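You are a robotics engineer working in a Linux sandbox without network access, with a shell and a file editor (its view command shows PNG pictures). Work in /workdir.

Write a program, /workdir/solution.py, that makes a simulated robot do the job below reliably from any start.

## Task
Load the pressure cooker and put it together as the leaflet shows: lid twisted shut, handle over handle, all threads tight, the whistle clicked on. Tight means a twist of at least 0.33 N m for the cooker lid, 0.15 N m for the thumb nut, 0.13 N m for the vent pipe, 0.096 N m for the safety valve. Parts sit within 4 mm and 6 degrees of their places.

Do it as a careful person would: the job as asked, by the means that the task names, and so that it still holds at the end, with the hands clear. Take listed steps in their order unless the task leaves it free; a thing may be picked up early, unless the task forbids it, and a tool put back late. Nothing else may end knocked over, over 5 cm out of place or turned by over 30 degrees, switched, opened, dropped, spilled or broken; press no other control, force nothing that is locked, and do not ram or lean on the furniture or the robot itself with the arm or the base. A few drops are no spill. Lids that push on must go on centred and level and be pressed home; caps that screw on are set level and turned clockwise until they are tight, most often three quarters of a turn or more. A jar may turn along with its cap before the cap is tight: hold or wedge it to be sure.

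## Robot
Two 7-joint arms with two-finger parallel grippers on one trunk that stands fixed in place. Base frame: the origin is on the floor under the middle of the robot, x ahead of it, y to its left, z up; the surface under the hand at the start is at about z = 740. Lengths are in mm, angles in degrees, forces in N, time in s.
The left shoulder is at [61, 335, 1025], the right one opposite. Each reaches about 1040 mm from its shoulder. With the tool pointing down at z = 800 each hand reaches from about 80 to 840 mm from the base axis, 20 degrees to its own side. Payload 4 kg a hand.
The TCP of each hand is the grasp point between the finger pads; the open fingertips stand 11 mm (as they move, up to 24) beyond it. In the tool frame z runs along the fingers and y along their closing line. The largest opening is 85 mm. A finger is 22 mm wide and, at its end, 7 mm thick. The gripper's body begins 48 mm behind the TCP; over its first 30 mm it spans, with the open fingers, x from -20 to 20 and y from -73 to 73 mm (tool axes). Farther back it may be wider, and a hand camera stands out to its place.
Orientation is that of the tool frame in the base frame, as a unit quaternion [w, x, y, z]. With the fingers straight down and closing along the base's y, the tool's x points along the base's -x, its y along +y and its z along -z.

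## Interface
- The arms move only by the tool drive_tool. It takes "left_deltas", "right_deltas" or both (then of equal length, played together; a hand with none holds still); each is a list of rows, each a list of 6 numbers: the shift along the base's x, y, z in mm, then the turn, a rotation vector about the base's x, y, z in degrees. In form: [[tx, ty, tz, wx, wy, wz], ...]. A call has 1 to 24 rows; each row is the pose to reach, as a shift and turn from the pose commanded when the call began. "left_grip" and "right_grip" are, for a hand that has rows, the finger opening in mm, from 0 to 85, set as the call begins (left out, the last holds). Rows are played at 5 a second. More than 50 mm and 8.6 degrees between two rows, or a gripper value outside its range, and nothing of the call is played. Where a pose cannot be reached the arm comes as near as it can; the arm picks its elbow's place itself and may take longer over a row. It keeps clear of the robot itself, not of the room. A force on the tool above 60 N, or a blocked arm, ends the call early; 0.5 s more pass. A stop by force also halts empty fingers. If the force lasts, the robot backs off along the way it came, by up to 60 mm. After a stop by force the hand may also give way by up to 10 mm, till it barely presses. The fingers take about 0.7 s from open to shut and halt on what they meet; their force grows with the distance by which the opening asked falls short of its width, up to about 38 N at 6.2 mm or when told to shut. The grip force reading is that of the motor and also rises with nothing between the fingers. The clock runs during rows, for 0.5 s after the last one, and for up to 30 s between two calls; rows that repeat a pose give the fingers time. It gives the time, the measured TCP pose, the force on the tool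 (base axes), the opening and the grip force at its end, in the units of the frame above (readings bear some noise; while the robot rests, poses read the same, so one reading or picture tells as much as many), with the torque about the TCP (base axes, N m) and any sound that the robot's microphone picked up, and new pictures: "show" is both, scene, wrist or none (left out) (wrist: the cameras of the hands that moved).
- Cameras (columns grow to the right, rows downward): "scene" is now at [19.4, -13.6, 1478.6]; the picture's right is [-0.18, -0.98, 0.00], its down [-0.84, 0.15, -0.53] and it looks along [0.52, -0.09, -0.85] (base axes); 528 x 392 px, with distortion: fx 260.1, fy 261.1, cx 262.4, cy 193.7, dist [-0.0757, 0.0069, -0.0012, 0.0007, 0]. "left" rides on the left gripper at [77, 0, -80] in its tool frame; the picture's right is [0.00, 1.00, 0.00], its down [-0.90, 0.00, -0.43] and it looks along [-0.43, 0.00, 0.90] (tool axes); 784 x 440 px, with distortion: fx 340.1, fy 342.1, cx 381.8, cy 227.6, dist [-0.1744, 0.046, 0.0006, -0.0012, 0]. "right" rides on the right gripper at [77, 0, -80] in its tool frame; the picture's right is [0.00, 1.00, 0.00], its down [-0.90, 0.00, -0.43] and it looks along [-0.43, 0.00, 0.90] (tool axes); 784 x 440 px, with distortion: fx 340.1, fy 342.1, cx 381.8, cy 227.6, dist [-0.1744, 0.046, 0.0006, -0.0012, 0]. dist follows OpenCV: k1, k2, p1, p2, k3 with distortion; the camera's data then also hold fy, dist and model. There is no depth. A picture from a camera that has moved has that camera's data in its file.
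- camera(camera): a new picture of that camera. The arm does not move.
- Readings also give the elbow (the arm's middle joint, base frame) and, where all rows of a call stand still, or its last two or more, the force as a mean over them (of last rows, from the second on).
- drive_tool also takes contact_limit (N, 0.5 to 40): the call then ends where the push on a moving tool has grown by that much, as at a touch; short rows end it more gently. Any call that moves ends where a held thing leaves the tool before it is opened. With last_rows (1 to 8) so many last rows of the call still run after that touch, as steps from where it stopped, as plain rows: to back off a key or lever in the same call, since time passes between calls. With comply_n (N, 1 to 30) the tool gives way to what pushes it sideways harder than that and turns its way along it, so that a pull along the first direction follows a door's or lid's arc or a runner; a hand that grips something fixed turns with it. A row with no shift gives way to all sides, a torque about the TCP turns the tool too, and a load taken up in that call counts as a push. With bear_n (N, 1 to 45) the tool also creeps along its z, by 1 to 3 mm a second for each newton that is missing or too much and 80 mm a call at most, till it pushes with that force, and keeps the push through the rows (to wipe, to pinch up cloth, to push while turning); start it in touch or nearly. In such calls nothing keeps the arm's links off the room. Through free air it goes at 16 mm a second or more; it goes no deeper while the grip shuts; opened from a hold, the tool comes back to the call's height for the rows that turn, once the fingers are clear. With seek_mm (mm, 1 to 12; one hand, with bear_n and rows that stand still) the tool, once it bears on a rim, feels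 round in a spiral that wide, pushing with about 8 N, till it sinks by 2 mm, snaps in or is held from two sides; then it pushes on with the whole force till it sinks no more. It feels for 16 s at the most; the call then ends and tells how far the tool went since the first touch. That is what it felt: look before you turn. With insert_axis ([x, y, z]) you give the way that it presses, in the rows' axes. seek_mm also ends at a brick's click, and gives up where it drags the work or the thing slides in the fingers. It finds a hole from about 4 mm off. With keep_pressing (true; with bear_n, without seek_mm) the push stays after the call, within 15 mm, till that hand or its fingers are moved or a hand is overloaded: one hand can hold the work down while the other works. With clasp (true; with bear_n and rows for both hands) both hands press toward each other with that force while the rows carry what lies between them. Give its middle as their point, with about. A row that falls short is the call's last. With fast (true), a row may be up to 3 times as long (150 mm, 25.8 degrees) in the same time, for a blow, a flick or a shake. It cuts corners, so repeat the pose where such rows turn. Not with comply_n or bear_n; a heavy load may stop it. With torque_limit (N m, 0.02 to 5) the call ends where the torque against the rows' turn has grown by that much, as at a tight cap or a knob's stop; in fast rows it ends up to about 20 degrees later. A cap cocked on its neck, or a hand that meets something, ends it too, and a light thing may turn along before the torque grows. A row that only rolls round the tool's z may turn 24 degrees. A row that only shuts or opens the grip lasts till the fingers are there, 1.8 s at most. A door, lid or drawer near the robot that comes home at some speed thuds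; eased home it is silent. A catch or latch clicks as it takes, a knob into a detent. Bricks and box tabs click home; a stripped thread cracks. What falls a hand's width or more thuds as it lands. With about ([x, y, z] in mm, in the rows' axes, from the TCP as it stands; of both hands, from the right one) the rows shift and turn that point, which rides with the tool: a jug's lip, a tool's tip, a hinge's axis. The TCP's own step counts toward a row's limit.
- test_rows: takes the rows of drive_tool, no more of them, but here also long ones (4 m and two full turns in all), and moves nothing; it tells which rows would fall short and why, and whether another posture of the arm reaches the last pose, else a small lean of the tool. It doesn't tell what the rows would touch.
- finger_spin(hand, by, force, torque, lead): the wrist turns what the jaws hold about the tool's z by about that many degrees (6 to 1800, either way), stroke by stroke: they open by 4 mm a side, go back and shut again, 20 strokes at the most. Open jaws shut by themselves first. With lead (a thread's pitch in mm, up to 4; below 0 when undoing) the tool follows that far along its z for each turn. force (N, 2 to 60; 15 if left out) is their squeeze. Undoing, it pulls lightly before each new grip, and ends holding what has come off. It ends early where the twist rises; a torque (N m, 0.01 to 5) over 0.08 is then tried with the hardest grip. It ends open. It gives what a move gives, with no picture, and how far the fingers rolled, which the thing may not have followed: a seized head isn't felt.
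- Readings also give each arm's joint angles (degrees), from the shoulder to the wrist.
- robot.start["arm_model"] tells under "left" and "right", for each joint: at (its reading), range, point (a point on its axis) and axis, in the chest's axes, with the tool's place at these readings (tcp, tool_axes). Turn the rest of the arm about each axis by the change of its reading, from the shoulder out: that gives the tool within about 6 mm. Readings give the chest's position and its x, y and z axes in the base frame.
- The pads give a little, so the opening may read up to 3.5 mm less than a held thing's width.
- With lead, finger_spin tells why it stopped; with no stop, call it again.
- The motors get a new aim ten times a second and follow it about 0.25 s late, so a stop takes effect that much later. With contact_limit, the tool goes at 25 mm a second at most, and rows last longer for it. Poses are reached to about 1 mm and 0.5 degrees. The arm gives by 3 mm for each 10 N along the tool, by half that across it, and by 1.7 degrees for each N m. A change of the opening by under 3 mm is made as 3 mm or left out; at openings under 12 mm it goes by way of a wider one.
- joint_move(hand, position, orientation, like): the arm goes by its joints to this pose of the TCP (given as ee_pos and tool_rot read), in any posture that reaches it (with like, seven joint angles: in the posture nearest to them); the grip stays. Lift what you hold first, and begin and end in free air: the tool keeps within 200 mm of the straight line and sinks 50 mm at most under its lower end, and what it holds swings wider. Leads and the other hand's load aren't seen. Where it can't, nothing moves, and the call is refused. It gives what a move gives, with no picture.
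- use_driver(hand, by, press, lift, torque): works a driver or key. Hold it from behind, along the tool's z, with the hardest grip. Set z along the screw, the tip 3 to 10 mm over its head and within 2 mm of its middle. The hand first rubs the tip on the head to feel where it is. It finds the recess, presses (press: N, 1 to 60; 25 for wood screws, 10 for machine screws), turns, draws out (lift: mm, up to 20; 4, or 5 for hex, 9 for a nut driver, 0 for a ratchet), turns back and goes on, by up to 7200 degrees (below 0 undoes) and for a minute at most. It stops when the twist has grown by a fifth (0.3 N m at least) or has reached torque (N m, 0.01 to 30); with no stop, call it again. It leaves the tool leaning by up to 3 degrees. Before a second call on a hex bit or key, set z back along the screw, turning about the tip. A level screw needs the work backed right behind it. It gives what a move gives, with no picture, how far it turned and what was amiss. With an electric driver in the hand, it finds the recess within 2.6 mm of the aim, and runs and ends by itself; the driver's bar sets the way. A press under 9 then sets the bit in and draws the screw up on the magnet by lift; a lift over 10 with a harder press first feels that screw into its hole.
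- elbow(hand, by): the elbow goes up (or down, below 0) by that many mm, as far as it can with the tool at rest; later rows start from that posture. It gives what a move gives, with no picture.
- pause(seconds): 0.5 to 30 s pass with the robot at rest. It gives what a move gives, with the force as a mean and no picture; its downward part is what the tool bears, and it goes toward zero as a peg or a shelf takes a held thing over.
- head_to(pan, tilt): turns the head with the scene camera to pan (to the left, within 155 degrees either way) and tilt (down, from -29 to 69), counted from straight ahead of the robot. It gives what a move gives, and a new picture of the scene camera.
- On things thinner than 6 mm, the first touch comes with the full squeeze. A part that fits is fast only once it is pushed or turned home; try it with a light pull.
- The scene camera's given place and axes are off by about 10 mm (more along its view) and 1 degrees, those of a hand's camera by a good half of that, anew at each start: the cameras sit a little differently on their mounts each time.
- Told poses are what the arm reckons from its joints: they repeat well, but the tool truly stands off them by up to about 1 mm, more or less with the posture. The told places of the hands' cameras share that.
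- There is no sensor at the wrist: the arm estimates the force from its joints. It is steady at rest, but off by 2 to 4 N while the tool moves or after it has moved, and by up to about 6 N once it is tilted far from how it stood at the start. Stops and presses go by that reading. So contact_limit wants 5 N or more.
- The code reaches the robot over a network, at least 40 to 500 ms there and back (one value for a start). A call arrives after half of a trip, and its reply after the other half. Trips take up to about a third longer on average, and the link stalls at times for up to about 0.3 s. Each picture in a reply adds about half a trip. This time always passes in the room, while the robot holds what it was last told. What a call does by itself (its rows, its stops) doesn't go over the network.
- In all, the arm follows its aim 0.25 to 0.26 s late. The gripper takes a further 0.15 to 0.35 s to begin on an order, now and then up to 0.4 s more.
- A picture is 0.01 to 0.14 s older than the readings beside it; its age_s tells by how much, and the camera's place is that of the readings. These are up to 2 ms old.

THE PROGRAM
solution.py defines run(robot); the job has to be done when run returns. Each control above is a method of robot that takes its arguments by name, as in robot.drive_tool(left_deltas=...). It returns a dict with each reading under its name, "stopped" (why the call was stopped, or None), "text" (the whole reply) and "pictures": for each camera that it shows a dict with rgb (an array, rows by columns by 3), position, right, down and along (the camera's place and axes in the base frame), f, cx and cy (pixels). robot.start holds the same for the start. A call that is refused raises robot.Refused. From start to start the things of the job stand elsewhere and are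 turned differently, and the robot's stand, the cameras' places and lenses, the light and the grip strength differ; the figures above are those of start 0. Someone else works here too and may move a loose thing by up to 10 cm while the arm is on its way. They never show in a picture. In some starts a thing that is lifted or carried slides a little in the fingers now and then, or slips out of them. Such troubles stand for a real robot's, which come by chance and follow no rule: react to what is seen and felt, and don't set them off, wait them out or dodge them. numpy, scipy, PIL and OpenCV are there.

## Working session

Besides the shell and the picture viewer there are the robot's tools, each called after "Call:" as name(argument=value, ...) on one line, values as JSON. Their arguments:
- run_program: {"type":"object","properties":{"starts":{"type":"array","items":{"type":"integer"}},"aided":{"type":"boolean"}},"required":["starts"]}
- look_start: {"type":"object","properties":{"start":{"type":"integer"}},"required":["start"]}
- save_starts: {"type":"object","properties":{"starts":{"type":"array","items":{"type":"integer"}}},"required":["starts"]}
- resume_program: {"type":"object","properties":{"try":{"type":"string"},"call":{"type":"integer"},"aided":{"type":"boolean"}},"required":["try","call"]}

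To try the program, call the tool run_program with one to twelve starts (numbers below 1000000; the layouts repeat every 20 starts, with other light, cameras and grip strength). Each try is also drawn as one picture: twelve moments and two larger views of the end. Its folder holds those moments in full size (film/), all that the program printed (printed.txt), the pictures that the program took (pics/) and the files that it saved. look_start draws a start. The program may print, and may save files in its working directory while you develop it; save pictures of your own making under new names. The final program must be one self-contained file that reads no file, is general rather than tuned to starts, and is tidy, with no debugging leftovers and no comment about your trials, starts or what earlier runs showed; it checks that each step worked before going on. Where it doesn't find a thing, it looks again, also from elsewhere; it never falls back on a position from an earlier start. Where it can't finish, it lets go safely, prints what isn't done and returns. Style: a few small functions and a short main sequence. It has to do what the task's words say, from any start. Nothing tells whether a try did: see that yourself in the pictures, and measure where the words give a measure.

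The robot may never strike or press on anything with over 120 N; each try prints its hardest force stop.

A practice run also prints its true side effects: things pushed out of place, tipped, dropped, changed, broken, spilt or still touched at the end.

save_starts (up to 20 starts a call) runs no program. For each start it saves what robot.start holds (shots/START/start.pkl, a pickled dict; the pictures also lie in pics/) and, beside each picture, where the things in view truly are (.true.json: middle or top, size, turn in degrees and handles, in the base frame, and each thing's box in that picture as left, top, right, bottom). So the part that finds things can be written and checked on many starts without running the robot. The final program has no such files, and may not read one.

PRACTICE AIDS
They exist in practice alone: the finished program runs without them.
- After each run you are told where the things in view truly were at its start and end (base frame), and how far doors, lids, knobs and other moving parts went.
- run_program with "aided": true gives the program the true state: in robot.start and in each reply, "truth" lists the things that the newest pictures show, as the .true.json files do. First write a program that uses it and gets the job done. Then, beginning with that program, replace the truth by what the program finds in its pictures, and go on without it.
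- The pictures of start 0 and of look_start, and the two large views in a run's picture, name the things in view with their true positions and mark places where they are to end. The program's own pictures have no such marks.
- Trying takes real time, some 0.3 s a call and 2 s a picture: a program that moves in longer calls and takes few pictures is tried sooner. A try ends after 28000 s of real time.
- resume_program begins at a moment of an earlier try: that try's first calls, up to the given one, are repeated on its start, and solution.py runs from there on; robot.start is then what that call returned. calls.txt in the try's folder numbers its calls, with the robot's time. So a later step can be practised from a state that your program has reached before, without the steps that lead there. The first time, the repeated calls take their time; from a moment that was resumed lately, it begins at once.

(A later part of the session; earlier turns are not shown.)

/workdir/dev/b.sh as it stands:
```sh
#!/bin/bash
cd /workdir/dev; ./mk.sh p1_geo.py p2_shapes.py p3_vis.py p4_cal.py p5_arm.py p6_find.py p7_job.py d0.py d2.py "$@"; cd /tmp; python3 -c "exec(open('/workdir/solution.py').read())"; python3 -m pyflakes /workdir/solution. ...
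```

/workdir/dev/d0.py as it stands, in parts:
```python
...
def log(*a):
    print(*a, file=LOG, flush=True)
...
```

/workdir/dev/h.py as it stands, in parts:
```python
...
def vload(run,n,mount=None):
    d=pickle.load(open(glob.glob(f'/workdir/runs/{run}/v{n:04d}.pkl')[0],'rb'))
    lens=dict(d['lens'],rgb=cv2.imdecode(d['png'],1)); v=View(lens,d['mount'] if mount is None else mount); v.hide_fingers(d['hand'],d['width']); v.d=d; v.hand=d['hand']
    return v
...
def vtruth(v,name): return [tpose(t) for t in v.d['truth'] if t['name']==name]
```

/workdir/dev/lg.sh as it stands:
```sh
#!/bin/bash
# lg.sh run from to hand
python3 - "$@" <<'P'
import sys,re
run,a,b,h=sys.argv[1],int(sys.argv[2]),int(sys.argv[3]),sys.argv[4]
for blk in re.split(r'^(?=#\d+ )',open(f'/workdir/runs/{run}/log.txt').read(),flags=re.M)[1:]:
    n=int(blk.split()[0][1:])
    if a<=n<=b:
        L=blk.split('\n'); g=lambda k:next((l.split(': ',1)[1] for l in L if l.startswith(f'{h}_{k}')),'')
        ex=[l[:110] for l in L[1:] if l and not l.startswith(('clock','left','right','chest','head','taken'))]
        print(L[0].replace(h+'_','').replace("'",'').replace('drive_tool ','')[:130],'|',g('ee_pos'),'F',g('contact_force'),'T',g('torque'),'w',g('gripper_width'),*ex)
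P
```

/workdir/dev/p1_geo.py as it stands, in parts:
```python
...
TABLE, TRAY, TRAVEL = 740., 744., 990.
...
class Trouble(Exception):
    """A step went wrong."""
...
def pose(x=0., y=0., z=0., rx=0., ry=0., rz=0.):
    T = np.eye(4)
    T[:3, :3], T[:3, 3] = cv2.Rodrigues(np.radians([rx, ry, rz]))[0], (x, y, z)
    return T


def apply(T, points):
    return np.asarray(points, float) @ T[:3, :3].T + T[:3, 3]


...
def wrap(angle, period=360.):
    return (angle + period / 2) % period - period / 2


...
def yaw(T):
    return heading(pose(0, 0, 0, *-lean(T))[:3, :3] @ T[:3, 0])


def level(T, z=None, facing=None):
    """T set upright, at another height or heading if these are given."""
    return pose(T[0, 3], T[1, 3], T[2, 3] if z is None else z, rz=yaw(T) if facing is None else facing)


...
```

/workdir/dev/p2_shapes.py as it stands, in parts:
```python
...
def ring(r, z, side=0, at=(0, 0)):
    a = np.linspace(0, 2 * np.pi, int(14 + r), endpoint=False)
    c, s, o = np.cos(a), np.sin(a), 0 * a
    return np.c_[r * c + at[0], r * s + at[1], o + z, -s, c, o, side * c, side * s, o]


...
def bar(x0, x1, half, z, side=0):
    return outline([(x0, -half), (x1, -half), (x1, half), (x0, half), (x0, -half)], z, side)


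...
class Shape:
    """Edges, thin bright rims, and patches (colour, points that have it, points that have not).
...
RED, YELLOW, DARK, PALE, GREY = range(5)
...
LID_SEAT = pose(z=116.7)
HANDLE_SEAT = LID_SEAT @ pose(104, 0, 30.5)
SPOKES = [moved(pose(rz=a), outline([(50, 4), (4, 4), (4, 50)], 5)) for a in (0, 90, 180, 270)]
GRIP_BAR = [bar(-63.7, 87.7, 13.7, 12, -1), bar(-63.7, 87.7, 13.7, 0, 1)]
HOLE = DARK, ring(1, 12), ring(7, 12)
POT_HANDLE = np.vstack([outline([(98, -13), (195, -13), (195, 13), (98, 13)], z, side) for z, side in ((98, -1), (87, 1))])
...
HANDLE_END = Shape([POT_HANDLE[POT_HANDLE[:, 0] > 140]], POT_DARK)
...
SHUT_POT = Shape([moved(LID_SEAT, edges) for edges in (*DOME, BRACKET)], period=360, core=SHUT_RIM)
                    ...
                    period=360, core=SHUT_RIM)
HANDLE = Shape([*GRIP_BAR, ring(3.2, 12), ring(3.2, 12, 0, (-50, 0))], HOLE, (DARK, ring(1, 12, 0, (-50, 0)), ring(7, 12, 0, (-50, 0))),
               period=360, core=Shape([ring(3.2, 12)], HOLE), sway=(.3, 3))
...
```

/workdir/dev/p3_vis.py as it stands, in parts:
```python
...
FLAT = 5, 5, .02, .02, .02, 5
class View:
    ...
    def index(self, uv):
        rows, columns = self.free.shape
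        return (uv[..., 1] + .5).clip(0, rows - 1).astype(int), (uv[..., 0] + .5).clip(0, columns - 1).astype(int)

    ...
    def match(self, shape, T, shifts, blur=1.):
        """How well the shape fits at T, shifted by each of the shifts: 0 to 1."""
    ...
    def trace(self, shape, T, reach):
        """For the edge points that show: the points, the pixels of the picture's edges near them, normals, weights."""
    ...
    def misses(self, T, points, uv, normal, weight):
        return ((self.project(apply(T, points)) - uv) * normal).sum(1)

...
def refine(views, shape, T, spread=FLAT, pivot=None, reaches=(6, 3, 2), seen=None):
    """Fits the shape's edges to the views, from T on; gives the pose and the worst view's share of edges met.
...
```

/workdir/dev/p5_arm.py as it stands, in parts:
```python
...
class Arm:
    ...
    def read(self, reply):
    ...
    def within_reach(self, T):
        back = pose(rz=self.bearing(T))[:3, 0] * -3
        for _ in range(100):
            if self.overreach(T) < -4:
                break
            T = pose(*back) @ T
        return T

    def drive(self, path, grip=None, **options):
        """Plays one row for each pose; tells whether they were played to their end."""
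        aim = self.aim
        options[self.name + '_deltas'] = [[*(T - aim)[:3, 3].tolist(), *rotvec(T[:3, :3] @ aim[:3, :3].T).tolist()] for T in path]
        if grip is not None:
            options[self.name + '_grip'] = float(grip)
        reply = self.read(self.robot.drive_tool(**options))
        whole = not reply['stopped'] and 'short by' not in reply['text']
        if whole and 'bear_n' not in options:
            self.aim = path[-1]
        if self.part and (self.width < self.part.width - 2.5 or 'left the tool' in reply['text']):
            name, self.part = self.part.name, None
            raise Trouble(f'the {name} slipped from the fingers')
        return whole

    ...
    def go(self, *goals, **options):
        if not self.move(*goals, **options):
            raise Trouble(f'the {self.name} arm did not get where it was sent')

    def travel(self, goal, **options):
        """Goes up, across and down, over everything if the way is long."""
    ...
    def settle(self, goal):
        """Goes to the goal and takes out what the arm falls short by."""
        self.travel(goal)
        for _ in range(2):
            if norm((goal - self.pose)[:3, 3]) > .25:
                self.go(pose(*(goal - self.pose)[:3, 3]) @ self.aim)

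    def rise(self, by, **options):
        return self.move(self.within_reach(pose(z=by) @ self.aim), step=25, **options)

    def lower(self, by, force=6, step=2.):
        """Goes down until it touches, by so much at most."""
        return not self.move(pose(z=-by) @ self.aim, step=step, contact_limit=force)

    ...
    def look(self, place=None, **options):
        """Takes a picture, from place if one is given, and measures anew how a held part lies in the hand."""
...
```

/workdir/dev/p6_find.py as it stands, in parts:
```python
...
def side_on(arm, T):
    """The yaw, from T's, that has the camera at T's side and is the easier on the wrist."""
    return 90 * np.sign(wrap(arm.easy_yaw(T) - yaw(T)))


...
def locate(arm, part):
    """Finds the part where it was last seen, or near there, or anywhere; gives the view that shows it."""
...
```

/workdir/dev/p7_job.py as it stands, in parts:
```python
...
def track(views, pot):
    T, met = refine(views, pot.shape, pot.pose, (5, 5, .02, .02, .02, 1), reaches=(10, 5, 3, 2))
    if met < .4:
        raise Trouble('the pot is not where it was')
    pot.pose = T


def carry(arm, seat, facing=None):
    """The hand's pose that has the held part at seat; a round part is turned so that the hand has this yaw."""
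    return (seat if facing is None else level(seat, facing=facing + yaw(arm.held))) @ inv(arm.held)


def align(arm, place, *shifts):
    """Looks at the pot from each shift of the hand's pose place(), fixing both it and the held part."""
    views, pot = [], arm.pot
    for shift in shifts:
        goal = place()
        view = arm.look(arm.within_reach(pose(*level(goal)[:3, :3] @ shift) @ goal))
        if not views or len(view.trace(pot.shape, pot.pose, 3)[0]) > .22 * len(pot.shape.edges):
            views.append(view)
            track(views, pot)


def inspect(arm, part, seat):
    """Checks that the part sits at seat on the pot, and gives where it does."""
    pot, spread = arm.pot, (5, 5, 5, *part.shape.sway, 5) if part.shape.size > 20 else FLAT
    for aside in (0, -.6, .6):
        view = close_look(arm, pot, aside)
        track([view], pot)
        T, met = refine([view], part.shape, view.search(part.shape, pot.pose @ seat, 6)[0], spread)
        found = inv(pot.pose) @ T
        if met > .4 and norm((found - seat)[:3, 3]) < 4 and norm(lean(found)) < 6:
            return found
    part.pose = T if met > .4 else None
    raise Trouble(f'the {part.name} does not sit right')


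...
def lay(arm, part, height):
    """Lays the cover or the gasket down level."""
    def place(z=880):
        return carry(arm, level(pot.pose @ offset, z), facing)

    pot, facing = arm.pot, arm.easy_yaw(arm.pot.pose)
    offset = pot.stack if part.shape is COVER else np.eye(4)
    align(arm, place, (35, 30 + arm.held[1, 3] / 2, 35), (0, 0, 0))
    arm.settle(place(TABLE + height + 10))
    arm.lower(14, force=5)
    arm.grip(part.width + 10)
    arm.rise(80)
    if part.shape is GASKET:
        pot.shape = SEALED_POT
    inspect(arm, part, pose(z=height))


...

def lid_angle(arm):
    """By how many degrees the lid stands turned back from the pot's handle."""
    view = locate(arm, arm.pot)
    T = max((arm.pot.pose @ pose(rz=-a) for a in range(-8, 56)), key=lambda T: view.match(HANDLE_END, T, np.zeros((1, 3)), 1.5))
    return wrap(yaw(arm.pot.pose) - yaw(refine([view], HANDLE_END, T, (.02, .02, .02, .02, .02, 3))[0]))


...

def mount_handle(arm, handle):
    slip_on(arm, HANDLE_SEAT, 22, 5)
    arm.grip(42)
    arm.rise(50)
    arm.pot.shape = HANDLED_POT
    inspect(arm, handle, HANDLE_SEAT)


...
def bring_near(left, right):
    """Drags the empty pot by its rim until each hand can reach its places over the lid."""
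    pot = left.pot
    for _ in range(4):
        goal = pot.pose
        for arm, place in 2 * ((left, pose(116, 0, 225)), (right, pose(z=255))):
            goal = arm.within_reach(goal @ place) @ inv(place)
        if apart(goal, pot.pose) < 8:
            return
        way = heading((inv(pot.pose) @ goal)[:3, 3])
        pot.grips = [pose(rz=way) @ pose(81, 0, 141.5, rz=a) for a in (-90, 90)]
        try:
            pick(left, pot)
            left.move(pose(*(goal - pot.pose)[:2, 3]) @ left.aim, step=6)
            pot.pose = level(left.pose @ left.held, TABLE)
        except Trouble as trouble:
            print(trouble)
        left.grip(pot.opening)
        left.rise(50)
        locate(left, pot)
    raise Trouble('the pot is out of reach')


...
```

View /workdir/pics/a.png

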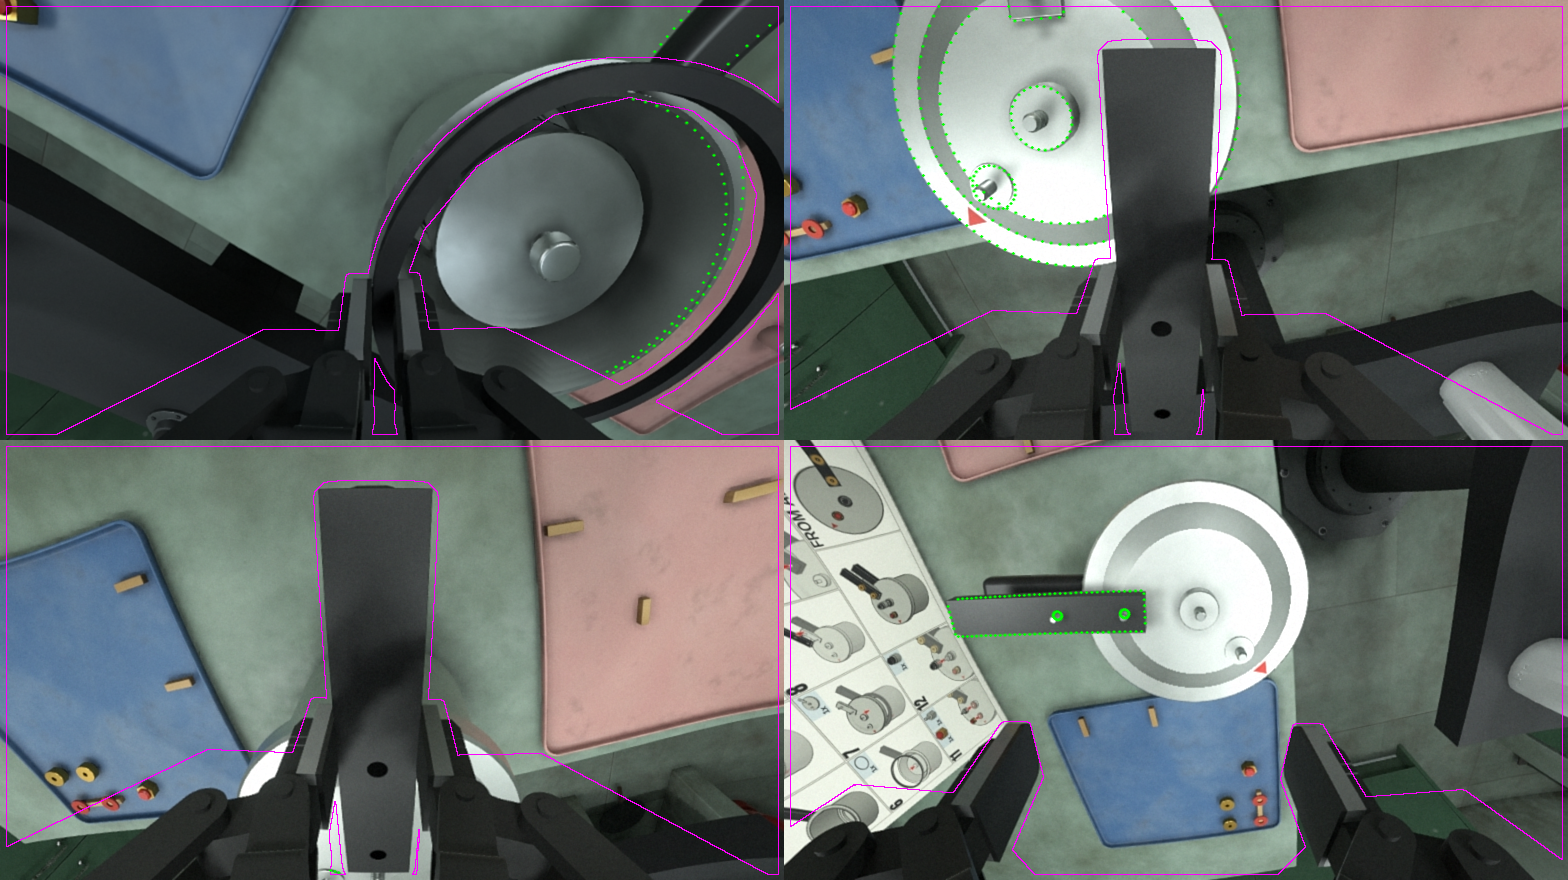

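```bash
cd /workdir/dev; cat > /tmp/a.py <<'E'
exec(open('/workdir/dev/h.py').read())
from scipy.optimize import least_squares
cases=[('025_start54',215,-25.8),('025_start54',271,-25.7),('022_start5',199,-25.1),('022_start5',218,-25.6),('022_start13',219,-25.0)]
for r,n,z in cases:
    v=vload(r,n); T=v.hand@v.d['held']
    T0,_=refine([v],HANDLE,T,(2,.5,1.5,.1,3,2),v.hand@pose(z=-18))
    # holes only + fixed z
    H=Shape([ring(3.2,12),ring(3.2,12,0,(-50,0))]); 
    tr=v.trace(HANDLE,T0,3); pts=tr[0]
    out=[]
    def model(p,pts):
        q=pts.copy(); side=abs(abs(q[:,1])-13.7)<.01; end=abs(q[:,0]-87.7)<.01; 
        q[side,1]*=p[0]/13.7; q[end,0]=p[1]; hole=~side&~end&(abs(q[:,1])<3.3)&(q[:,0]>-60)
        c=np.where(q[hole,0]<-25,-50,0); q[hole,0]=c+(q[hole,0]-c)*p[2]/3.2; q[hole,1]*=p[2]/3.2
        return q
    for top in (12,12.5):
        def err(p):
            T=v.hand@pose(p[3],p[4],z+top-12,0,p[5],0)@pose(rz=180+p[6])
            return v.misses(T,model(p,pts),*tr[1:])*tr[3]
        s=least_squares(err,[13.7,87.7,3.2,12,0,0,0],loss='soft_l1',f_scale=.5); out.append(s.x.round(2).tolist())
    print(r,n,len(pts),*out)
for r,ns,zz in (('025_start54',(205,207),752),('025_start54',(301,303,305),887.2),('022_start5',(189,191),752),('022_start13',(209,211),752),('022_start18',(192,194),740),('022_start0',(239,241,243),887.2)):
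    vs=[vload(r,n) for n in ns]; T=level(vtruth(vs[0],'lid handle')[0],zz)
    for half,top,ex in ((13.7,12,.7),(14,12,1),(14,12.5,1)):
        S=Shape([bar(-63-ex,87+ex,half,top,-1),bar(-63-ex,87+ex,half,0,1),ring(3.2,top),ring(3.2,top,0,(-50,0))])
        P,m=refine(vs,S,T,(5,5,5,.3,3,5)); P1=[refine([v],S,T,(5,5,5,.3,3,5))[0][2,3]-zz for v in vs]
        print(r,half,top,(P-T)[:3,3],'%.2f'%m,np.array(P1),end=' || ')
    print()
E
python3 /tmp/a.py
```

```text
025_start54 215 101 [14.33, 89.79, 3.41, 12.22, 0.36, -0.62, 0.27] [14.23, 89.27, 3.4, 11.71, 0.36, -0.47, 0.27]
025_start54 271 103 [14.38, 90.03, 3.42, 13.24, 0.3, -0.65, 0.0] [14.29, 89.51, 3.41, 12.73, 0.3, -0.49, -0.01]
022_start5 199 80 [14.2, 89.45, 3.47, 11.62, -0.39, -0.11, 0.38] [14.11, 88.92, 3.46, 11.07, -0.37, 0.01, 0.38]
022_start5 218 80 [14.28, 89.9, 3.48, 12.59, -0.42, -0.45, -0.02] [14.19, 89.37, 3.47, 12.04, -0.4, -0.34, -0.02]
022_start13 219 91 [14.2, 89.72, 3.45, 12.42, 0.22, -0.12, -0.07] [14.1, 89.17, 3.43, 11.88, 0.25, 0.04, -0.08]
025_start54 13.7 12 [ 0.2 -0.4  1.9] 0.98 [2.8 2.9] || 025_start54 14 12 [-0.1 -0.3  1.3] 1.00 [1.4 1.5] || 025_start54 14 12.5 [-0.1 -0.3  0.9] 1.00 [0.8 1. ] || 
025_start54 13.7 12 [-0.2 -1.3  4.2] 0.82 [5.3 5.8 4.5] || 025_start54 14 12 [ 0.3 -0.9  2.3] 0.89 [2.4 2.8 2.2] || 025_start54 14 12.5 [ 0.4 -0.8  1.5] 0.89 [1.4 1.9 1.2] || 
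022_start5 13.7 12 [0.5 0.8 2. ] 1.00 [3.7 3.3] || 022_start5 14 12 [0.3 0.9 1.5] 1.00 [1.7 1.9] || 022_start5 14 12.5 [0.3 0.9 1.1] 1.00 [1.  1.4] || 
022_start13 13.7 12 [ 0.1 -1.   1.7] 0.98 [2.9 3.1] || 022_start13 14 12 [-0.2 -0.9  1.2] 0.98 [1.2 1.2] || 022_start13 14 12.5 [-0.2 -0.9  0.8] 0.98 [0.5 0.8] || 
022_start18 13.7 12 [1.3 0.6 2.3] 0.94 [2.9 3.9] || 022_start18 14 12 [1.2 0.6 1.7] 0.94 [1.5 2.1] || 022_start18 14 12.5 [1.2 0.6 1.3] 0.94 [0.8 1.7] || 
022_start0 13.7 12 [ 0.6 -0.4  2.1] 0.89 [2.3 3.1 2.3] || 022_start0 14 12 [ 0.9 -0.   0.9] 0.87 [-0.1  0.2  0.7] || 022_start0 14 12.5 [ 0.9 -0.   0.3] 0.86 [-0.9 -0.7  0.2] || 
```

```bash
cd /workdir/dev; cat > sub.py <<'E'
def sub(f,a,b,n=1):
    s=open(f).read(); assert s.count(a)>=1,(f,a); open(f,'w').write(s.replace(a,b) if n==0 else s.replace(a,b,n))
def between(f,a,b,new):
    s=open(f).read(); i=s.index(a); j=s.index(b,i) if b else len(s); open(f,'w').write(s[:i]+new+s[j:])
E
python3 - <<'E'
exec(open('sub.py').read())
sub('p2_shapes.py',"HANDLE_SEAT = LID_SEAT @ pose(104, 0, 30.5)","HANDLE_SEAT = LID_SEAT @ pose(104, 0, 30.7)")
sub('p2_shapes.py',"GRIP_BAR = [bar(-63.7, 87.7, 13.7, 12, -1), bar(-63.7, 87.7, 13.7, 0, 1)]\nHOLE = DARK, ring(1, 12), ring(7, 12)","GRIP_BAR = [bar(-64, 88.3, 14.05, 13, -1), bar(-64, 88.3, 14.05, 0, 1)]\nHOLES = [(DARK, ring(1, 13, 0, (x, 0)), ring(7, 13, 0, (x, 0))) for x in (0, -50)]")
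between('p2_shapes.py',"HANDLE = Shape(","NUT = ","""HANDLE = Shape([*GRIP_BAR, ring(3.4, 13), ring(3.4, 13, 0, (-50, 0))], *HOLES, period=360,
               core=Shape([ring(3.4, 13)], HOLES[0]), sway=(.3, 3))
""")
sub('p5_arm.py',"if whole and 'bear_n' not in options:","if whole and norm((path[-1] - self.pose)[:3, 3]) < 4:")
between('p7_job.py',"def align(","def inspect(",'''def align(arm, place, *shifts):
    """Looks at the pot from each shift of the hand's pose place(), fixing both it and the held part."""
    views = []
    for shift in shifts:
        goal = place()
        views.append(arm.look(arm.within_reach(pose(*level(goal)[:3, :3] @ shift) @ goal)))
        track(views, arm.pot)


''')
sub('p7_job.py',"align(arm, place, (35, 30 + arm.held[1, 3] / 2, 35), (0, 0, 0))\n","align(arm, place, (35, 30 + arm.held[1, 3] / 2, 35))\n    arm.look(place())\n")
sub('p7_job.py',"if part.shape.size > 20 else FLAT","if 20 < part.shape.size < 88 else FLAT")
between('p7_job.py',"def lid_angle(","def mount_handle(",'''def pot_heading(arm):
    """Finds the lid, and gives the heading of the pot's own handle under it."""
    view = locate(arm, arm.pot)
    T = max((arm.pot.pose @ pose(rz=-a) for a in range(-10, 56)), key=lambda T: view.match(HANDLE_END, T, np.zeros((1, 3)), 1.5))
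    return yaw(refine([view], HANDLE_END, T, (.02, .02, .02, .02, .02, 3))[0])


def turn_lid(arm, angle):
    """Turns the lid clockwise by its bracket, bearing down on it."""
    pot = arm.pot
    grip = LID_SEAT @ pose(79, 0, 44 if pot.shape is SHUT_POT else 56, rz=180)
    arm.travel(pose(z=40) @ pot.pose @ grip, grip=42)
    arm.go(pot.pose @ grip, step=5, contact_limit=8)
    arm.grip(0)
    arm.drive([pot.pose @ pose(rz=-a) @ grip for a in np.r_[0, 0, np.linspace(0, angle, 16)]], bear_n=22)
    pot.pose = level(arm.pose @ inv(grip), TABLE)
    log('  torque', arm.torque[2] + np.cross((arm.pose - pot.pose)[:3, 3], arm.force)[2] / 1000)
    arm.grip(42)
    arm.rise(60)


def shut_lid(arm):
    """Twists until the pot turns along; pressed onto the table, it takes well over the lid's tight twist to do so."""
    after = pot_heading(arm)
    for _ in range(4):
        before = after
        turn_lid(arm, max(0, wrap(yaw(arm.pot.pose) - before)) + 6)
        after = pot_heading(arm)
        log('shut', before, after, yaw(arm.pot.pose), [(t['name'], t['yaw']) for t in arm.robot.truth if 'cooker' in t['name']])
        if wrap(before - after) > 2.5 and abs(wrap(yaw(arm.pot.pose) - after)) < 6:
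            return
    raise Trouble('the lid is not shut tight')


def slip_on(arm, seat, stud, entered):
    """Lowers the held part over a stud of this height, feeling for it; entered is the most that may then be left."""
    def place():
        return carry(arm, pot.pose @ seat, None if arm.part.shape is HANDLE else yaw(pot.pose) + side_on(arm, pot.pose))

    pot = arm.pot
    if arm.part.shape is HANDLE:
        align(arm, place, (apply(inv(place()) @ pot.pose, [70, 0, 0])[0] + 35, 55, 70))
        arm.look(pose(z=stud + 6) @ place())
    else:
        align(arm, place, (0, 0, stud + 30), (0, 0, stud + 4))
    for miss in ((0, 0), (.8, 0), (-.8, 0), (0, .7), (0, -.7), (1.6, 0), (-1.6, 0)):
        arm.settle(pose(z=stud + 3) @ place() @ pose(*miss))
        arm.lower(stud + 6, step=1.5)
        gap = (arm.pose - place())[2, 3]
        log('  slip', miss, 'gap %.1f' % gap, arm.force, (inv(place()) @ arm.pose)[:3, 3])
        if gap < entered:
            return
        arm.rise(3)
    raise Trouble(f'the {arm.part.name} does not go onto its stud')


''')
sub('p7_job.py',"((left, pose(116, 0, 225))","((left, pose(116, -12, 225))")
E
./b.sh
```

```text
(no output)
```

Call:
run_program(starts=[40,38,47,51], aided=true)

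```text
start 40: the program ran to its end; ended at 1285 s after 414 calls; force stops 0; side effects: none; picture: runs/026_start40/film.png
truly, at the start (base frame, mm): pressure cooker middle [465.0, -88.0, 805.0], turned -88.0 degrees; ring trivet middle [353.0, -303.0, 752.0], turned -91.0 degrees; dal pan middle [512.0, -334.0, 765.0], turned -91.0 degrees; rice pan middle [355.0, -461.0, 765.0], turned -91.0 degrees; pan cover middle [354.0, 150.0, 757.0], turned -86.0 degrees; gasket middle [512.0, -334.0, 755.0], turned -91.0 degrees; lid handle middle [618.0, 110.0, 757.0], turned 104.0 degrees; fibre washer middle [309.0, 351.0, 753.0], turned -86.0 degrees; fibre washer middle [312.0, 299.0, 753.0], turned -86.0 degrees; cooker lid middle [499.0, 274.0, 770.0], turned -176.0 degrees; thumb nut middle [362.0, 351.0, 750.0], turned -86.0 degrees; thumb nut middle [365.0, 299.0, 750.0], turned -86.0 degrees; vent pipe middle [559.0, -494.0, 760.0], turned -91.0 degrees; safety valve middle [331.0, 246.0, 752.0], turned -86.0 degrees; whistle weight middle [484.0, -492.0, 761.0], turned -91.0 degrees; cooker pans tray middle [447.0, -386.0, 746.0], turned -91.0 degrees
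truly, at the end (base frame, mm): pressure cooker middle [470.0, -94.0, 805.0], turned -95.0 degrees; lid handle middle [533.0, -97.0, 894.0], turned -94.0 degrees; fibre washer middle [416.0, -89.0, 897.0], turned 91.0 degrees; fibre washer middle [385.0, -52.0, 887.0], turned -90.0 degrees; cooker lid middle [434.0, -90.0, 883.0], turned -94.0 degrees; thumb nut middle [520.0, -96.0, 907.0], turned 175.0 degrees; thumb nut middle [470.0, -92.0, 907.0], turned 177.0 degrees; vent pipe middle [417.0, -89.0, 915.0], turned -2.0 degrees; safety valve middle [385.0, -51.0, 898.0], turned -176.0 degrees; whistle weight middle [417.0, -89.0, 931.0], turned 19.0 degrees; cooker pans tray middle [447.0, -386.0, 746.0], turned -91.0 degrees; cooker lid tray middle [441.0, 238.0, 746.0], turned -86.0 degrees

start 38: the program ran to its end; ended at 743 s after 338 calls; force stops 0; side effects: none; picture: runs/026_start38/film.png
truly, at the start (base frame, mm): pressure cooker middle [524.0, -8.0, 805.0], turned -77.0 degrees; ring trivet middle [431.0, -227.0, 752.0], turned -91.0 degrees; dal pan middle [591.0, -257.0, 765.0], turned -91.0 degrees; rice pan middle [435.0, -385.0, 765.0], turned -91.0 degrees; pan cover middle [471.0, 238.0, 757.0], turned -82.0 degrees; gasket middle [591.0, -257.0, 755.0], turned -91.0 degrees; lid handle middle [653.0, 176.0, 746.0], turned -83.0 degrees; fibre washer middle [411.0, 434.0, 753.0], turned -82.0 degrees; fibre washer middle [418.0, 383.0, 753.0], turned -82.0 degrees; cooker lid middle [607.0, 372.0, 770.0], turned -172.0 degrees; thumb nut middle [464.0, 439.0, 750.0], turned -82.0 degrees; thumb nut middle [471.0, 387.0, 750.0], turned -82.0 degrees; vent pipe middle [639.0, -416.0, 760.0], turned -91.0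 degrees; safety valve middle [377.0, 310.0, 748.0], turned 70.0 degrees; whistle weight middle [564.0, -415.0, 761.0], turned -91.0 degrees; cooker pans tray middle [526.0, -309.0, 746.0], turned -91.0 degrees
truly, at the end (base frame, mm): pressure cooker middle [528.0, -11.0, 805.0], turned -84.0 degrees; lid handle middle [590.0, -3.0, 894.0], turned -84.0 degrees; fibre washer middle [415.0, 435.0, 753.0], turned -83.0 degrees; fibre washer middle [422.0, 383.0, 753.0], turned -83.0 degrees; cooker lid middle [492.0, -14.0, 883.0], turned -83.0 degrees; thumb nut middle [468.0, 438.0, 750.0], turned -83.0 degrees; thumb nut middle [528.0, -10.0, 908.0], turned -47.0 degrees; vent pipe middle [639.0, -416.0, 760.0], turned -91.0 degrees; safety valve middle [377.0, 310.0, 748.0], turned 70.0 degrees; whistle weight middle [564.0, -415.0, 761.0], turned -91.0 degrees; cooker pans tray middle [526.0, -309.0, 746.0], turned -91.0 degrees; cooker lid tray middle [555.0, 330.0, 746.0], turned -83.0 degrees
the handle was not gripped
the handle was not gripped
the thumb nut is not tight
the thumb nut is not where it was
the thumb nut is not to be seen
the thumb nut is not to be seen
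Not done: the thumb nut is not in place

start 47: the program ran to its end; ended at 480 s after 292 calls; force stops 0; side effects: none; picture: runs/026_start47/film.png
truly, at the start (base frame, mm): pressure cooker middle [563.0, -78.0, 805.0], turned -94.0 degrees; ring trivet middle [435.0, -312.0, 752.0], turned -87.0 degrees; dal pan middle [596.0, -332.0, 765.0], turned -87.0 degrees; rice pan middle [448.0, -470.0, 765.0], turned -87.0 degrees; pan cover middle [439.0, 130.0, 757.0], turned -95.0 degrees; gasket middle [596.0, -332.0, 755.0], turned -87.0 degrees; lid handle middle [705.0, 59.0, 756.0], turned 83.0 degrees; fibre washer middle [426.0, 335.0, 753.0], turned -95.0 degrees; fibre washer middle [421.0, 283.0, 753.0], turned -95.0 degrees; cooker lid middle [602.0, 230.0, 770.0], turned 175.0 degrees; thumb nut middle [478.0, 327.0, 750.0], turned -95.0 degrees; thumb nut middle [473.0, 275.0, 750.0], turned -95.0 degrees; vent pipe middle [654.0, -488.0, 760.0], turned -87.0 degrees; safety valve middle [469.0, 229.0, 752.0], turned -118.0 degrees; whistle weight middle [579.0, -491.0, 761.0], turned -87.0 degrees; cooker pans tray middle [534.0, -388.0, 746.0], turned -87.0 degrees
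truly, at the end (base frame, mm): pressure cooker middle [541.0, -63.0, 805.0], turned -101.0 degrees; lid handle middle [705.0, 57.0, 756.0], turned 83.0 degrees; fibre washer middle [426.0, 335.0, 753.0], turned -95.0 degrees; fibre washer middle [421.0, 283.0, 753.0], turned -95.0 degrees; cooker lid middle [506.0, -56.0, 883.0], turned -99.0 degrees; thumb nut middle [478.0, 327.0, 750.0], turned -95.0 degrees; thumb nut middle [473.0, 275.0, 750.0], turned -95.0 degrees; vent pipe middle [654.0, -488.0, 760.0], turned -87.0 degrees; safety valve middle [469.0, 229.0, 752.0], turned -118.0 degrees; whistle weight middle [579.0, -491.0, 761.0], turned -87.0 degrees; cooker pans tray middle [534.0, -388.0, 746.0], turned -87.0 degrees; cooker lid tray middle [539.0, 203.0, 746.0], turned -95.0 degrees
the left arm did not get where it was sent
the left arm did not get where it was sent
the left arm did not get where it was sent
the left arm did not get where it was sent
Not done: the handle is not in place

start 51: the program ran to its end; ended at 1345 s after 467 calls; force stops 0; side effects: none; picture: runs/026_start51/film.png
truly, at the start (base frame, mm): pressure cooker middle [588.0, -120.0, 805.0], turned -93.0 degrees; ring trivet middle [448.0, -358.0, 752.0], turned -87.0 degrees; dal pan middle [609.0, -378.0, 765.0], turned -87.0 degrees; rice pan middle [461.0, -516.0, 765.0], turned -87.0 degrees; pan cover middle [453.0, 165.0, 757.0], turned -88.0 degrees; gasket middle [609.0, -378.0, 755.0], turned -87.0 degrees; lid handle middle [671.0, 105.0, 758.0], turned -92.0 degrees; fibre washer middle [415.0, 367.0, 753.0], turned -88.0 degrees; fibre washer middle [417.0, 315.0, 753.0], turned -88.0 degrees; cooker lid middle [603.0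, 284.0, 770.0], turned -178.0 degrees; thumb nut middle [468.0, 366.0, 750.0], turned -88.0 degrees; thumb nut middle [470.0, 314.0, 750.0], turned -88.0 degrees; vent pipe middle [667.0, -534.0, 760.0], turned -87.0 degrees; safety valve middle [466.0, 255.0, 752.0], turned 135.0 degrees; whistle weight middle [592.0, -537.0, 761.0], turned -87.0 degrees; cooker lid tray middle [544.0, 250.0, 746.0], turned -88.0 degrees
truly, at the end (base frame, mm): pressure cooker middle [528.0, -74.0, 805.0], turned -98.0 degrees; lid handle middle [590.0, -81.0, 894.0], turned -97.0 degrees; fibre washer middle [445.0, -26.0, 887.0], turned 85.0 degrees; fibre washer middle [474.0, -66.0, 897.0], turned -95.0 degrees; cooker lid middle [492.0, -69.0, 883.0], turned -97.0 degrees; thumb nut middle [577.0, -80.0, 907.0], turned -171.0 degrees; thumb nut middle [528.0, -74.0, 907.0], turned -174.0 degrees; safety valve middle [445.0, -27.0, 898.0], turned 61.0 degrees; whistle weight middle [474.0, -67.0, 931.0], turned 14.0 degrees; cooker pans tray middle [548.0, -434.0, 746.0], turned -87.0 degrees; cooker lid tray middle [544.0, 250.0, 746.0], turned -88.0 degrees
the thumb nut is not where it was
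```

```bash
cd /workdir; cd runs; sed -n '/== lid/,$p' 026_start40/dev.txt | grep -v 'track\|held' | cut -c1-190
```

```text
== lid #162 t255
  locate 164 [411.1 -91.2 740.1] y2.0 t0.0 err [-0.4 -1.3  0.1] -0.0 met 0.75
  measure [166, 168] [497.6 291.3 744.0] y-86.4 t0.0 err [-0.1 -0.7  0. ] -0.4 met 0.86 0.86
  handle check [ 2.5 -0.5  0. ] 0.9642857142857143
  lower #181 True [411.1 -90.9 858.9] y48.2 t0.2 [-1.   1.7 -3.6]
  locate 185 [410.9 -91.4 856.8] y48.5 t0.0 err [-0.  -1.  -1.2] 0.5 met 0.82
  torque 0.9459264093544354
  locate 193 [416.9 -90.1 856.7] y-3.3 t0.0 err [-0.2 -1.  -0.3] -0.3 met 0.80
shut 2.0132051335662196 -4.953311604846612 -3.3225280157573773 [('pressure cooker', -95.0), ('cooker lid', -93.0), ('cooker pans tray', -91.0)]
== handle #193 t311
  measure [195, 197] [628.7 111.5 749.6] y-166.3 t8.0 err [-0.9 -1.4 -1.4] -0.3 tt8 met 0.97 0.96
  lower #212 True [520.4 -96.8 889.2] y-3.9 t0.2 [-2.4  1.   1.9]
  slip (0, 0) gap 1.8 [-2.4  1.   1.9] [-0.1  0.5  1.8]
  inspect [0.7 0.1 0.0] y-0.0 t0.0 | [521.0 -97.0 887.4] y-3.8 t0.0 err [-0.  -0.8 -0.6] 0.2
== thumb nut #216 t348
  measure [218, 220] [364.6 299.0 744.0] y-0.0 t0.0 err [-0.4  0.   0. ] met 0.79 0.84
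  lower #234 True [469.8 -93.0 909.1] y-93.6 t0.3 [-0.4  2.7  0.8]
  slip (0, 0) gap 9.4 [-0.4  2.7  0.8] [0.3 0.2 9.4]
  lower #239 True [470.3 -92.3 906.7] y-93.6 t0.3 [-1.6  1.7  2.4]
  slip (0.8, 0) gap 7.0 [-1.6  1.7  2.4] [ 1.  -0.5  7. ]
  spin [1800, 10, 0.06] 680.0  [470.9 -93.1 930.3] y-53.5 t0.4 [-47.5 166.2]
  spin [1800, 10, 0.06] 890.0  [470.8 -93.3 928.3] y-43.8 t0.9 [-45.3 156.8]
  spin [1800, 10, 0.06] 588.0 t rose to the torque asked for [470.4 -92.8 926.5] y134.2 t1.0 [-5.9 -3.3]
  spin [12, 60, 0.2] 12.0  [470.4 -92.7 926.7] y122.1 t0.9 [-8.7  7.4]
  spin [12, 60, 0.2] 1.0 t rose to the torque asked for [470.6 -92.7 926.8] y109.7 t1.0 [-11.6  18.4]
  inspect [0.2 0.8 -0.0] y-0.0 t0.0 | [470.9 -92.8 899.7] y-3.7 t0.0 err [-0.1  0.2 -1.3]
  after [('pressure cooker', -95.0), ('cooker lid', -93.0), ('cooker pans tray', -91.0)]
== thumb nut #249 t610
  measure [251, 253] [361.0 350.6 744.0] y-0.0 t0.0 err [-1.  -0.4  0. ] met 0.84 0.86
  lower #267 True [520.6 -96.2 906.6] y-93.4 t0.2 [-0.4  1.   1.1]
  slip (0, 0) gap 6.9 [-0.4  1.   1.1] [ 0.5 -0.8  6.9]
  spin [1800, 10, 0.06] 850.0  [521.1 -95.7 930.2] y-43.4 t0.3 [-40.9 164.3]
  spin [1800, 10, 0.06] 710.0  [520.6 -95.4 928.9] y-33.2 t0.7 [-39.2 154.7]
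  spin [1800, 10, 0.06] 605.0 t rose to the torque asked for [520.8 -95.5 926.6] y131.1 t1.3 [-5.3  3.5]
  spin [12, 60, 0.2] 12.0  [520.8 -95.4 926.3] y119.2 t1.3 [-8.  14.3]
  spin [12, 60, 0.2] 1.0 t rose to the torque asked for [520.9 -95.4 926.2] y107.7 t0.9 [-10.6  24.9]
  inspect [0.7 1.0 -0.0] y-0.0 t0.0 | [521.9 -95.7 899.7] y-3.3 t0.1 err [ 0.9 -0.7 -1.3]
  after [('pressure cooker', -95.0), ('cooker lid', -93.0), ('cooker pans tray', -91.0)]
== washer #277 t870
  measure [279, 281] [308.4 350.0 752.0] y0.0 t0.0 err [-0.6 -1.   0. ] met 0.94 0.89
  lower #296 True [416.5 -90.8 897.8] y176.4 t0.2 [-0.9  1.9  0.7]
  slip (0, 0) gap 2.0 [-0.9  1.9  0.7] [-0.2  0.3  2. ]
  inspect [-0.5 -0.2 -0.0] y-0.0 t0.0 | [416.6 -90.7 895.8] y-3.3 t0.1 err [-0.4 -0.7 -0.2]
== washer #300 t905
  measure [302, 304] [311.9 298.4 752.0] y-0.0 t0.0 err [-0.1 -0.6 -0. ] met 0.97 0.91
  lower #318 True [384.9 -53.5 898.7] y-3.3 t0.1 [-1.2  0.9  0.8]
  slip (0, 0) gap 13.3 [-1.2  0.9  0.8] [-0.6 -0.3 13.3]
  lower #323 True [384.9 -52.9 886.1] y-3.4 t0.1 [-2.5  1.5  2.3]
  slip (0.8, 0) gap 0.7 [-2.5  1.5  2.3] [-0.  -0.3  0.7]
  inspect [1.0 0.3 -0.0] y-0.0 t0.0 | [385.1 -52.9 885.4] y-3.4 t0.1 err [ 0.1  0.1 -0.6]
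== safety valve #327 t941
  measure [329, 331] [330.5 245.3 744.0] y3.7 t0.0 err [-0.5 -0.7 -0. ] -0.3 met 1.00 1.00
  lower #345 True [384.9 -53.7 899.1] y-94.2 t0.2 [-1.1  2.1  0.1]
  slip (0, 0) gap 10.7 [-1.1  2.1  0.1] [-0.7 -0.2 10.7]
  lower #349 True [384.4 -52.0 893.2] y-94.7 t0.2 [-2.4  1.   0.8]
  slip (0.8, 0) gap 4.8 [-2.4  1.   0.8] [1.  0.3 4.8]
  spin [1800, 10, 0.06] 880.0  [384.7 -51.1 916.1] y-73.7 t0.5 [-61.8 170.1]
  spin [1800, 10, 0.06] 152.0 t rose to the torque asked for [385.0 -51.5 916.0] y-14.9 t0.6 [-47.6 119.4]
  spin [12, 60, 0.14] 1.0 t rose to the torque asked for [385.0 -51.6 916.2] y-25.8 t0.5 [-50.2 128.8]
  inspect [0.9 0.6 0.0] y-18.8 t0.0 | [384.4 -52.1 888.4] y-22.2 t0.1 err [-0.6 -1.1 -0.6] 3.8
  after [('pressure cooker', -95.0), ('cooker lid', -93.0), ('cooker pans tray', -91.0)]
== vent pipe #359 t1097
  measure [361, 363] [559.1 -493.8 744.0] y-1.1 t0.0 err [0.1 0.2 0. ] -0.1 met 0.71 0.76
  lower #377 True [416.6 -89.4 902.7] y85.9 t0.2 [-2.1 -0.7  1.8]
  slip (0, 0) gap 3.9 [-2.1 -0.7  1.8] [ 0.1 -0.8  3.9]
  spin [1800, 10, 0.06] 990.0  [416.4 -88.8 926.2] y-3.8 t0.1 [  77.1 -175.3]
  spin [1800, 10, 0.06] 71.0 t rose to the torque asked for [416.5 -89.0 925.9] y92.6 t0.1 [ 46.6 -98.2]
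  spin [12, 60, 0.18] 1.0 t rose to the torque asked for [416.4 -88.9 925.8] y87.9 t0.2 [  47.5 -102.4]
  inspect [-1.2 -0.3 0.0] y18.3 t0.0 | [415.7 -89.7 898.8] y14.2 t0.1 err [-0.3 -0.7 -0.2] -13.8
  after [('pressure cooker', -95.0), ('cooker lid', -94.0), ('cooker lid tray', -86.0)]
== whistle #386 t1244
  measure [388, 390] [484.2 -491.5 744.0] y0.0 t0.0 err [0.2 0.5 0. ] met 0.76 0.86
  lower #404 True [416.6 -90.2 915.3] y101.7 t0.1 [-0.3  0.6  2.6]
  slip (0, 0) gap 1.2 [-0.3  0.6  2.6] [-0.8 -0.2  1.2]
  push [416.6 -88.3 945.9] y-93.6 t0.3 [-0.7  0.2  5.4]
  push [416.8 -88.5 945.8] y-93.6 t0.2 [-1.4  0.5  9.3]
  push [416.9 -88.3 945.6] y-93.6 t0.3 [-2.5 -1.3 13.6]
  #408 drive_tool: heard: snap
  push [416.6 -88.7 944.6] y-93.6 t0.4 [-3.3 -2.6 14.7]
  inspect [-0.5 0.0 0.0] y0.0 t0.0 | [416.3 -89.5 914.1] y-4.1 t0.1 err [-0.7 -0.5  0.1]
clock 1284.9
```

```bash
cd /workdir/runs; sed -n '/== handle/,$p' 026_start38/dev.txt | cut -c1-190 | head -60; echo ------; sed -n '/== handle/,$p' 026_start47/dev.txt | cut -c1-260 | head -12; grep '^shut\|torque' 026_start*/dev.txt | grep -v spin | cut -c1-220
```

```text
== handle #189 t289
  measure [191, 193] [643.0 174.7 740.0] y7.5 t0.0 err [1.9 0.1 0. ] 0.5 met 0.98 1.00
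  !pick #199: the handle was not gripped
  locate 202 [476.6 -16.9 856.7] y7.2 t0.0 err [ 2.5 -0.7 -0.3] 0.2 met 0.81
  measure [204, 206] [643.0 173.7 744.0] y7.1 t0.0 err [ 0.9 -0.8  4. ] 0.1 met 0.77 0.87
  lower #208 False [655.6 175.0 725.8] y142.3 t0.2 [-1.8  0.2  3.6]
  measure [212, 214] [643.4 176.1 740.0] y7.2 t0.0 err [1.3 0.6 0. ] 0.2 met 0.99 0.78
  !pick #220: the handle was not gripped
  !pick #220: the handle was not gripped
  locate 223 [476.5 -16.8 856.7] y7.1 t0.0 err [ 2.4 -0.7 -0.3] 0.1 met 0.80
  measure [225, 227] [643.4 175.9 740.0] y7.5 t0.0 err [1.4 0.3 0. ] 0.5 met 0.99 0.59
  lower #229 True [657.0 178.0 725.8] y142.6 t0.2 [-0.3 -0.7 -0.1]
  spot 233 handle 15 None
  spot 233 handle 140 [653.1 152.0 752.0] y14.3 t0.0 err [ 5.7 -2.1 12. ]
  measure [235, 237] [650.5 154.2 744.0] y14.1 t0.0 err [3.2 0.1 4. ] 0.1 met 0.94 0.96
  picked #242 w 28.0 held [12.0 0.0 -25.6] y180.0 t0.0 yaw -166 j7 -21
  picked #242 w 28.0 held [12.0 0.0 -25.6] y180.0 t0.0 yaw -166 j7 -21
  #245 held [15.3 -0.4 -28.9] y-180.0 t0.1 | [502.3 -68.5 954.1] y7.0 t0.1 err [ 1.2 -0.   1.1] 0.0
  track [245] [475.2 -15.9 856.7] y7.0 t0.0 err [ 1.   0.3 -0.3] 0.0 met 0.78
  #247 held [15.3 -0.3 -29.1] y-180.0 t0.0 | [578.0 -3.0 914.6] y7.0 t0.0 err [ 0.9 -0.5  0.6] 0.0
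  lower #251 True [579.2 -2.9 888.7] y7.0 t0.1 [ 1.  -0.7  0. ]
  slip (0, 0) gap 1.4 [ 1.  -0.7  0. ] [-0.7 -0.2  1.4]
  track [255] [476.5 -16.9 856.7] y7.6 t0.0 err [ 2.4 -0.7 -0.3] 0.6 met 0.76
  inspect [1.0 0.2 0.0] y-0.4 t0.0 | [580.6 -2.7 887.4] y7.2 t0.0 err [ 2.5 -0.3 -0.6] 0.2
== thumb nut #255 t406
  measure [257, 259] [475.5 387.5 744.0] y-0.0 t0.0 err [0.5 0.5 0. ] met 0.81 0.79
  picked #264 w 24.8 held [0.0 0.0 -26.5] y180.0 t0.0 yaw 180 j7 22
  #267 held [0.9 -1.0 -26.5] y179.6 t0.0 | [530.4 -8.7 939.8] y-82.7 t0.3 err [ 1.4  1.3 -0.2]
  track [267] [475.8 -16.8 856.7] y7.8 t0.0 err [ 1.7 -0.6 -0.3] 0.8 met 0.73
  #269 held [0.8 -1.0 -26.5] y179.6 t0.0 | [529.2 -8.8 913.1] y-82.7 t0.2 err [1.2 1.2 0.1]
  track [267, 269] [475.8 -16.9 856.7] y7.8 t0.0 err [ 1.7 -0.7 -0.3] 0.8 met 0.72 0.73
  lower #273 True [529.5 -9.2 907.1] y-82.6 t0.2 [-1.1 -2.2  0.5]
  slip (0, 0) gap 7.4 [-1.1 -2.2  0.5] [ 0.3 -0.2  7.4]
  spin [1800, 10, 0.06] 850.0  [528.2 -10.3 930.4] y-32.3 t0.7 [-42.9 155.7]
  spin [1800, 10, 0.06] 730.0  [528.5 -10.6 927.1] y-42.3 t0.9 [-47.1 163.9]
  spin [1800, 10, 0.06] 380.0 t rose to the torque asked for [528.6 -10.2 925.2] y92.8 t0.9 [-16.7  43.4]
  spin [12, 60, 0.2] 12.0  [528.7 -10.2 925.2] y81.2 t0.8 [-19.5  53.8]
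  spin [12, 60, 0.2] 12.0  [528.6 -10.2 925.2] y68.8 t0.9 [-22.5  64.7]
  spin [12, 60, 0.2] 12.0  [528.6 -10.2 925.2] y56.8 t0.8 [-25.3  75.3]
  spin [12, 60, 0.2] 12.0  [528.5 -10.3 925.2] y44.9 t0.9 [-28.1  85.8]
  spin [12, 60, 0.2] 12.0  [528.5 -10.2 925.2] y33.0 t0.9 [-30.9  96.4]
  spin [12, 60, 0.2] 12.0  [528.5 -10.2 925.2] y21.1 t0.9 [-33.7 107.1]
  track [287] [476.4 -17.3 856.7] y6.8 t0.0 err [ 2.3 -1.1 -0.3] -0.2 met 0.78
  inspect [0.3 1.0 -0.0] y-0.0 t0.0 | [530.2 -9.9 899.7] y6.8 t0.0 err [ 2.2  0.1 -1.3]
  after [('pressure cooker', -84.0), ('cooker lid', -83.0), ('cooker pans tray', -91.0)]
  locate 290 [476.8 -17.4 856.7] y6.8 t0.0 err [ 2.6 -1.2 -0.3] -0.2 met 0.76
  spot 292 thumb nut 15 None
  spot 292 thumb nut 140 None
  spot 294 thumb nut 340 None
  spot 296 thumb nut 340 None
  spot 298 thumb nut 340 None
  spot 300 thumb nut 340 None
  !measure #306: the thumb nut is not where it was
  !pick #306: the thumb nut is not where it was
  locate 309 [476.6 -17.3 856.7] y6.8 t0.0 err [ 2.4 -1.1 -0.3] -0.2 met 0.77
  spot 311 thumb nut 15 None
  spot 311 thumb nut 140 None
  spot 313 thumb nut 340 None
  spot 315 thumb nut 340 None
  spot 317 thumb nut 340 None
------
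== handle #202 t313
  measure [204, 206] [716.7 57.6 747.7] y173.0 t7.1 err [-0.2  0.1 -2.3] 0.0 tt7 met 1.00 0.97
  picked #211 w 28.0 held [-8.8 -0.1 -26.4] y-0.0 t7.1 yaw 173 j7 -16
  #215 held [-8.5 -0.5 -26.5] y0.1 t7.9 | [585.2 -2.3 957.5] y-9.4 t0.6 err [ 0.1 -0.2 -0.5] -0.4
  track [215] [488.5 -53.5 856.7] y-9.9 t0.0 err [ 0.3 -0.4 -0.3] -0.9 met 0.74
  #216 drive_tool: left hand out of reach, approached as far as the arm can: row 4 (row 4: joint 4 at its end (1 is at the shoulder); short by 4.0 mm and 0.0 degrees)
  locate 224 [489.0 -53.8 856.7] y-9.4 t0.0 err [ 0.7 -0.6 -0.3] -0.4 met 0.74
  measure [226, 228] [716.5 57.2 747.7] y172.9 t7.1 err [-0.4 -0.3 -2.3] -0.1 tt7 met 0.99 0.98
  picked #233 w 28.0 held [-8.8 -0.1 -26.6] y-0.0 t7.1 yaw 173 j7 -16
  #237 held [-8.8 -0.3 -26.8] y-0.1 t7.8 | [584.3 -1.9 956.9] y-9.3 t0.8 err [ 0.2 -0.8 -1.1] -0.3 tt1
  track [237] [488.5 -53.5 856.7] y-9.9 t0.0 err [ 0.3 -0.3 -0.3] -0.9 met 0.77
  #238 drive_tool: left hand out of reach, approached as far as the arm can: row 5 (row 5: joint 4 at its end (1 is at the shoulder); short by 22.0 mm and 0.0 degrees)
026_start38/dev.txt:  torque 0.6174043278495008
026_start38/dev.txt:shut 12.46627816272969 6.1492461272519225 7.140431367390044 [('pressure cooker', -84.0), ('cooker lid', -83.0), ('cooker pans tray', -91.0)]
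026_start40/dev.txt:  torque 0.9459264093544354
026_start40/dev.txt:shut 2.0132051335662196 -4.953311604846612 -3.3225280157573773 [('pressure cooker', -95.0), ('cooker lid', -93.0), ('cooker pans tray', -91.0)]
026_start47/dev.txt:  torque 0.7239221584984983
026_start47/dev.txt:shut -4.609354502567387 -10.55921252523673 -9.419980542767501 [('pressure cooker', -101.0), ('cooker lid', -99.0), ('cooker pans tray', -87.0)]
026_start51/dev.txt:  torque 0.9907816451763088
026_start51/dev.txt:shut -3.17500308701538 -8.429481811916112 -7.895469996408177 [('pressure cooker', -98.0), ('cooker lid', -98.0), ('cooker pans tray', -87.0)]
```

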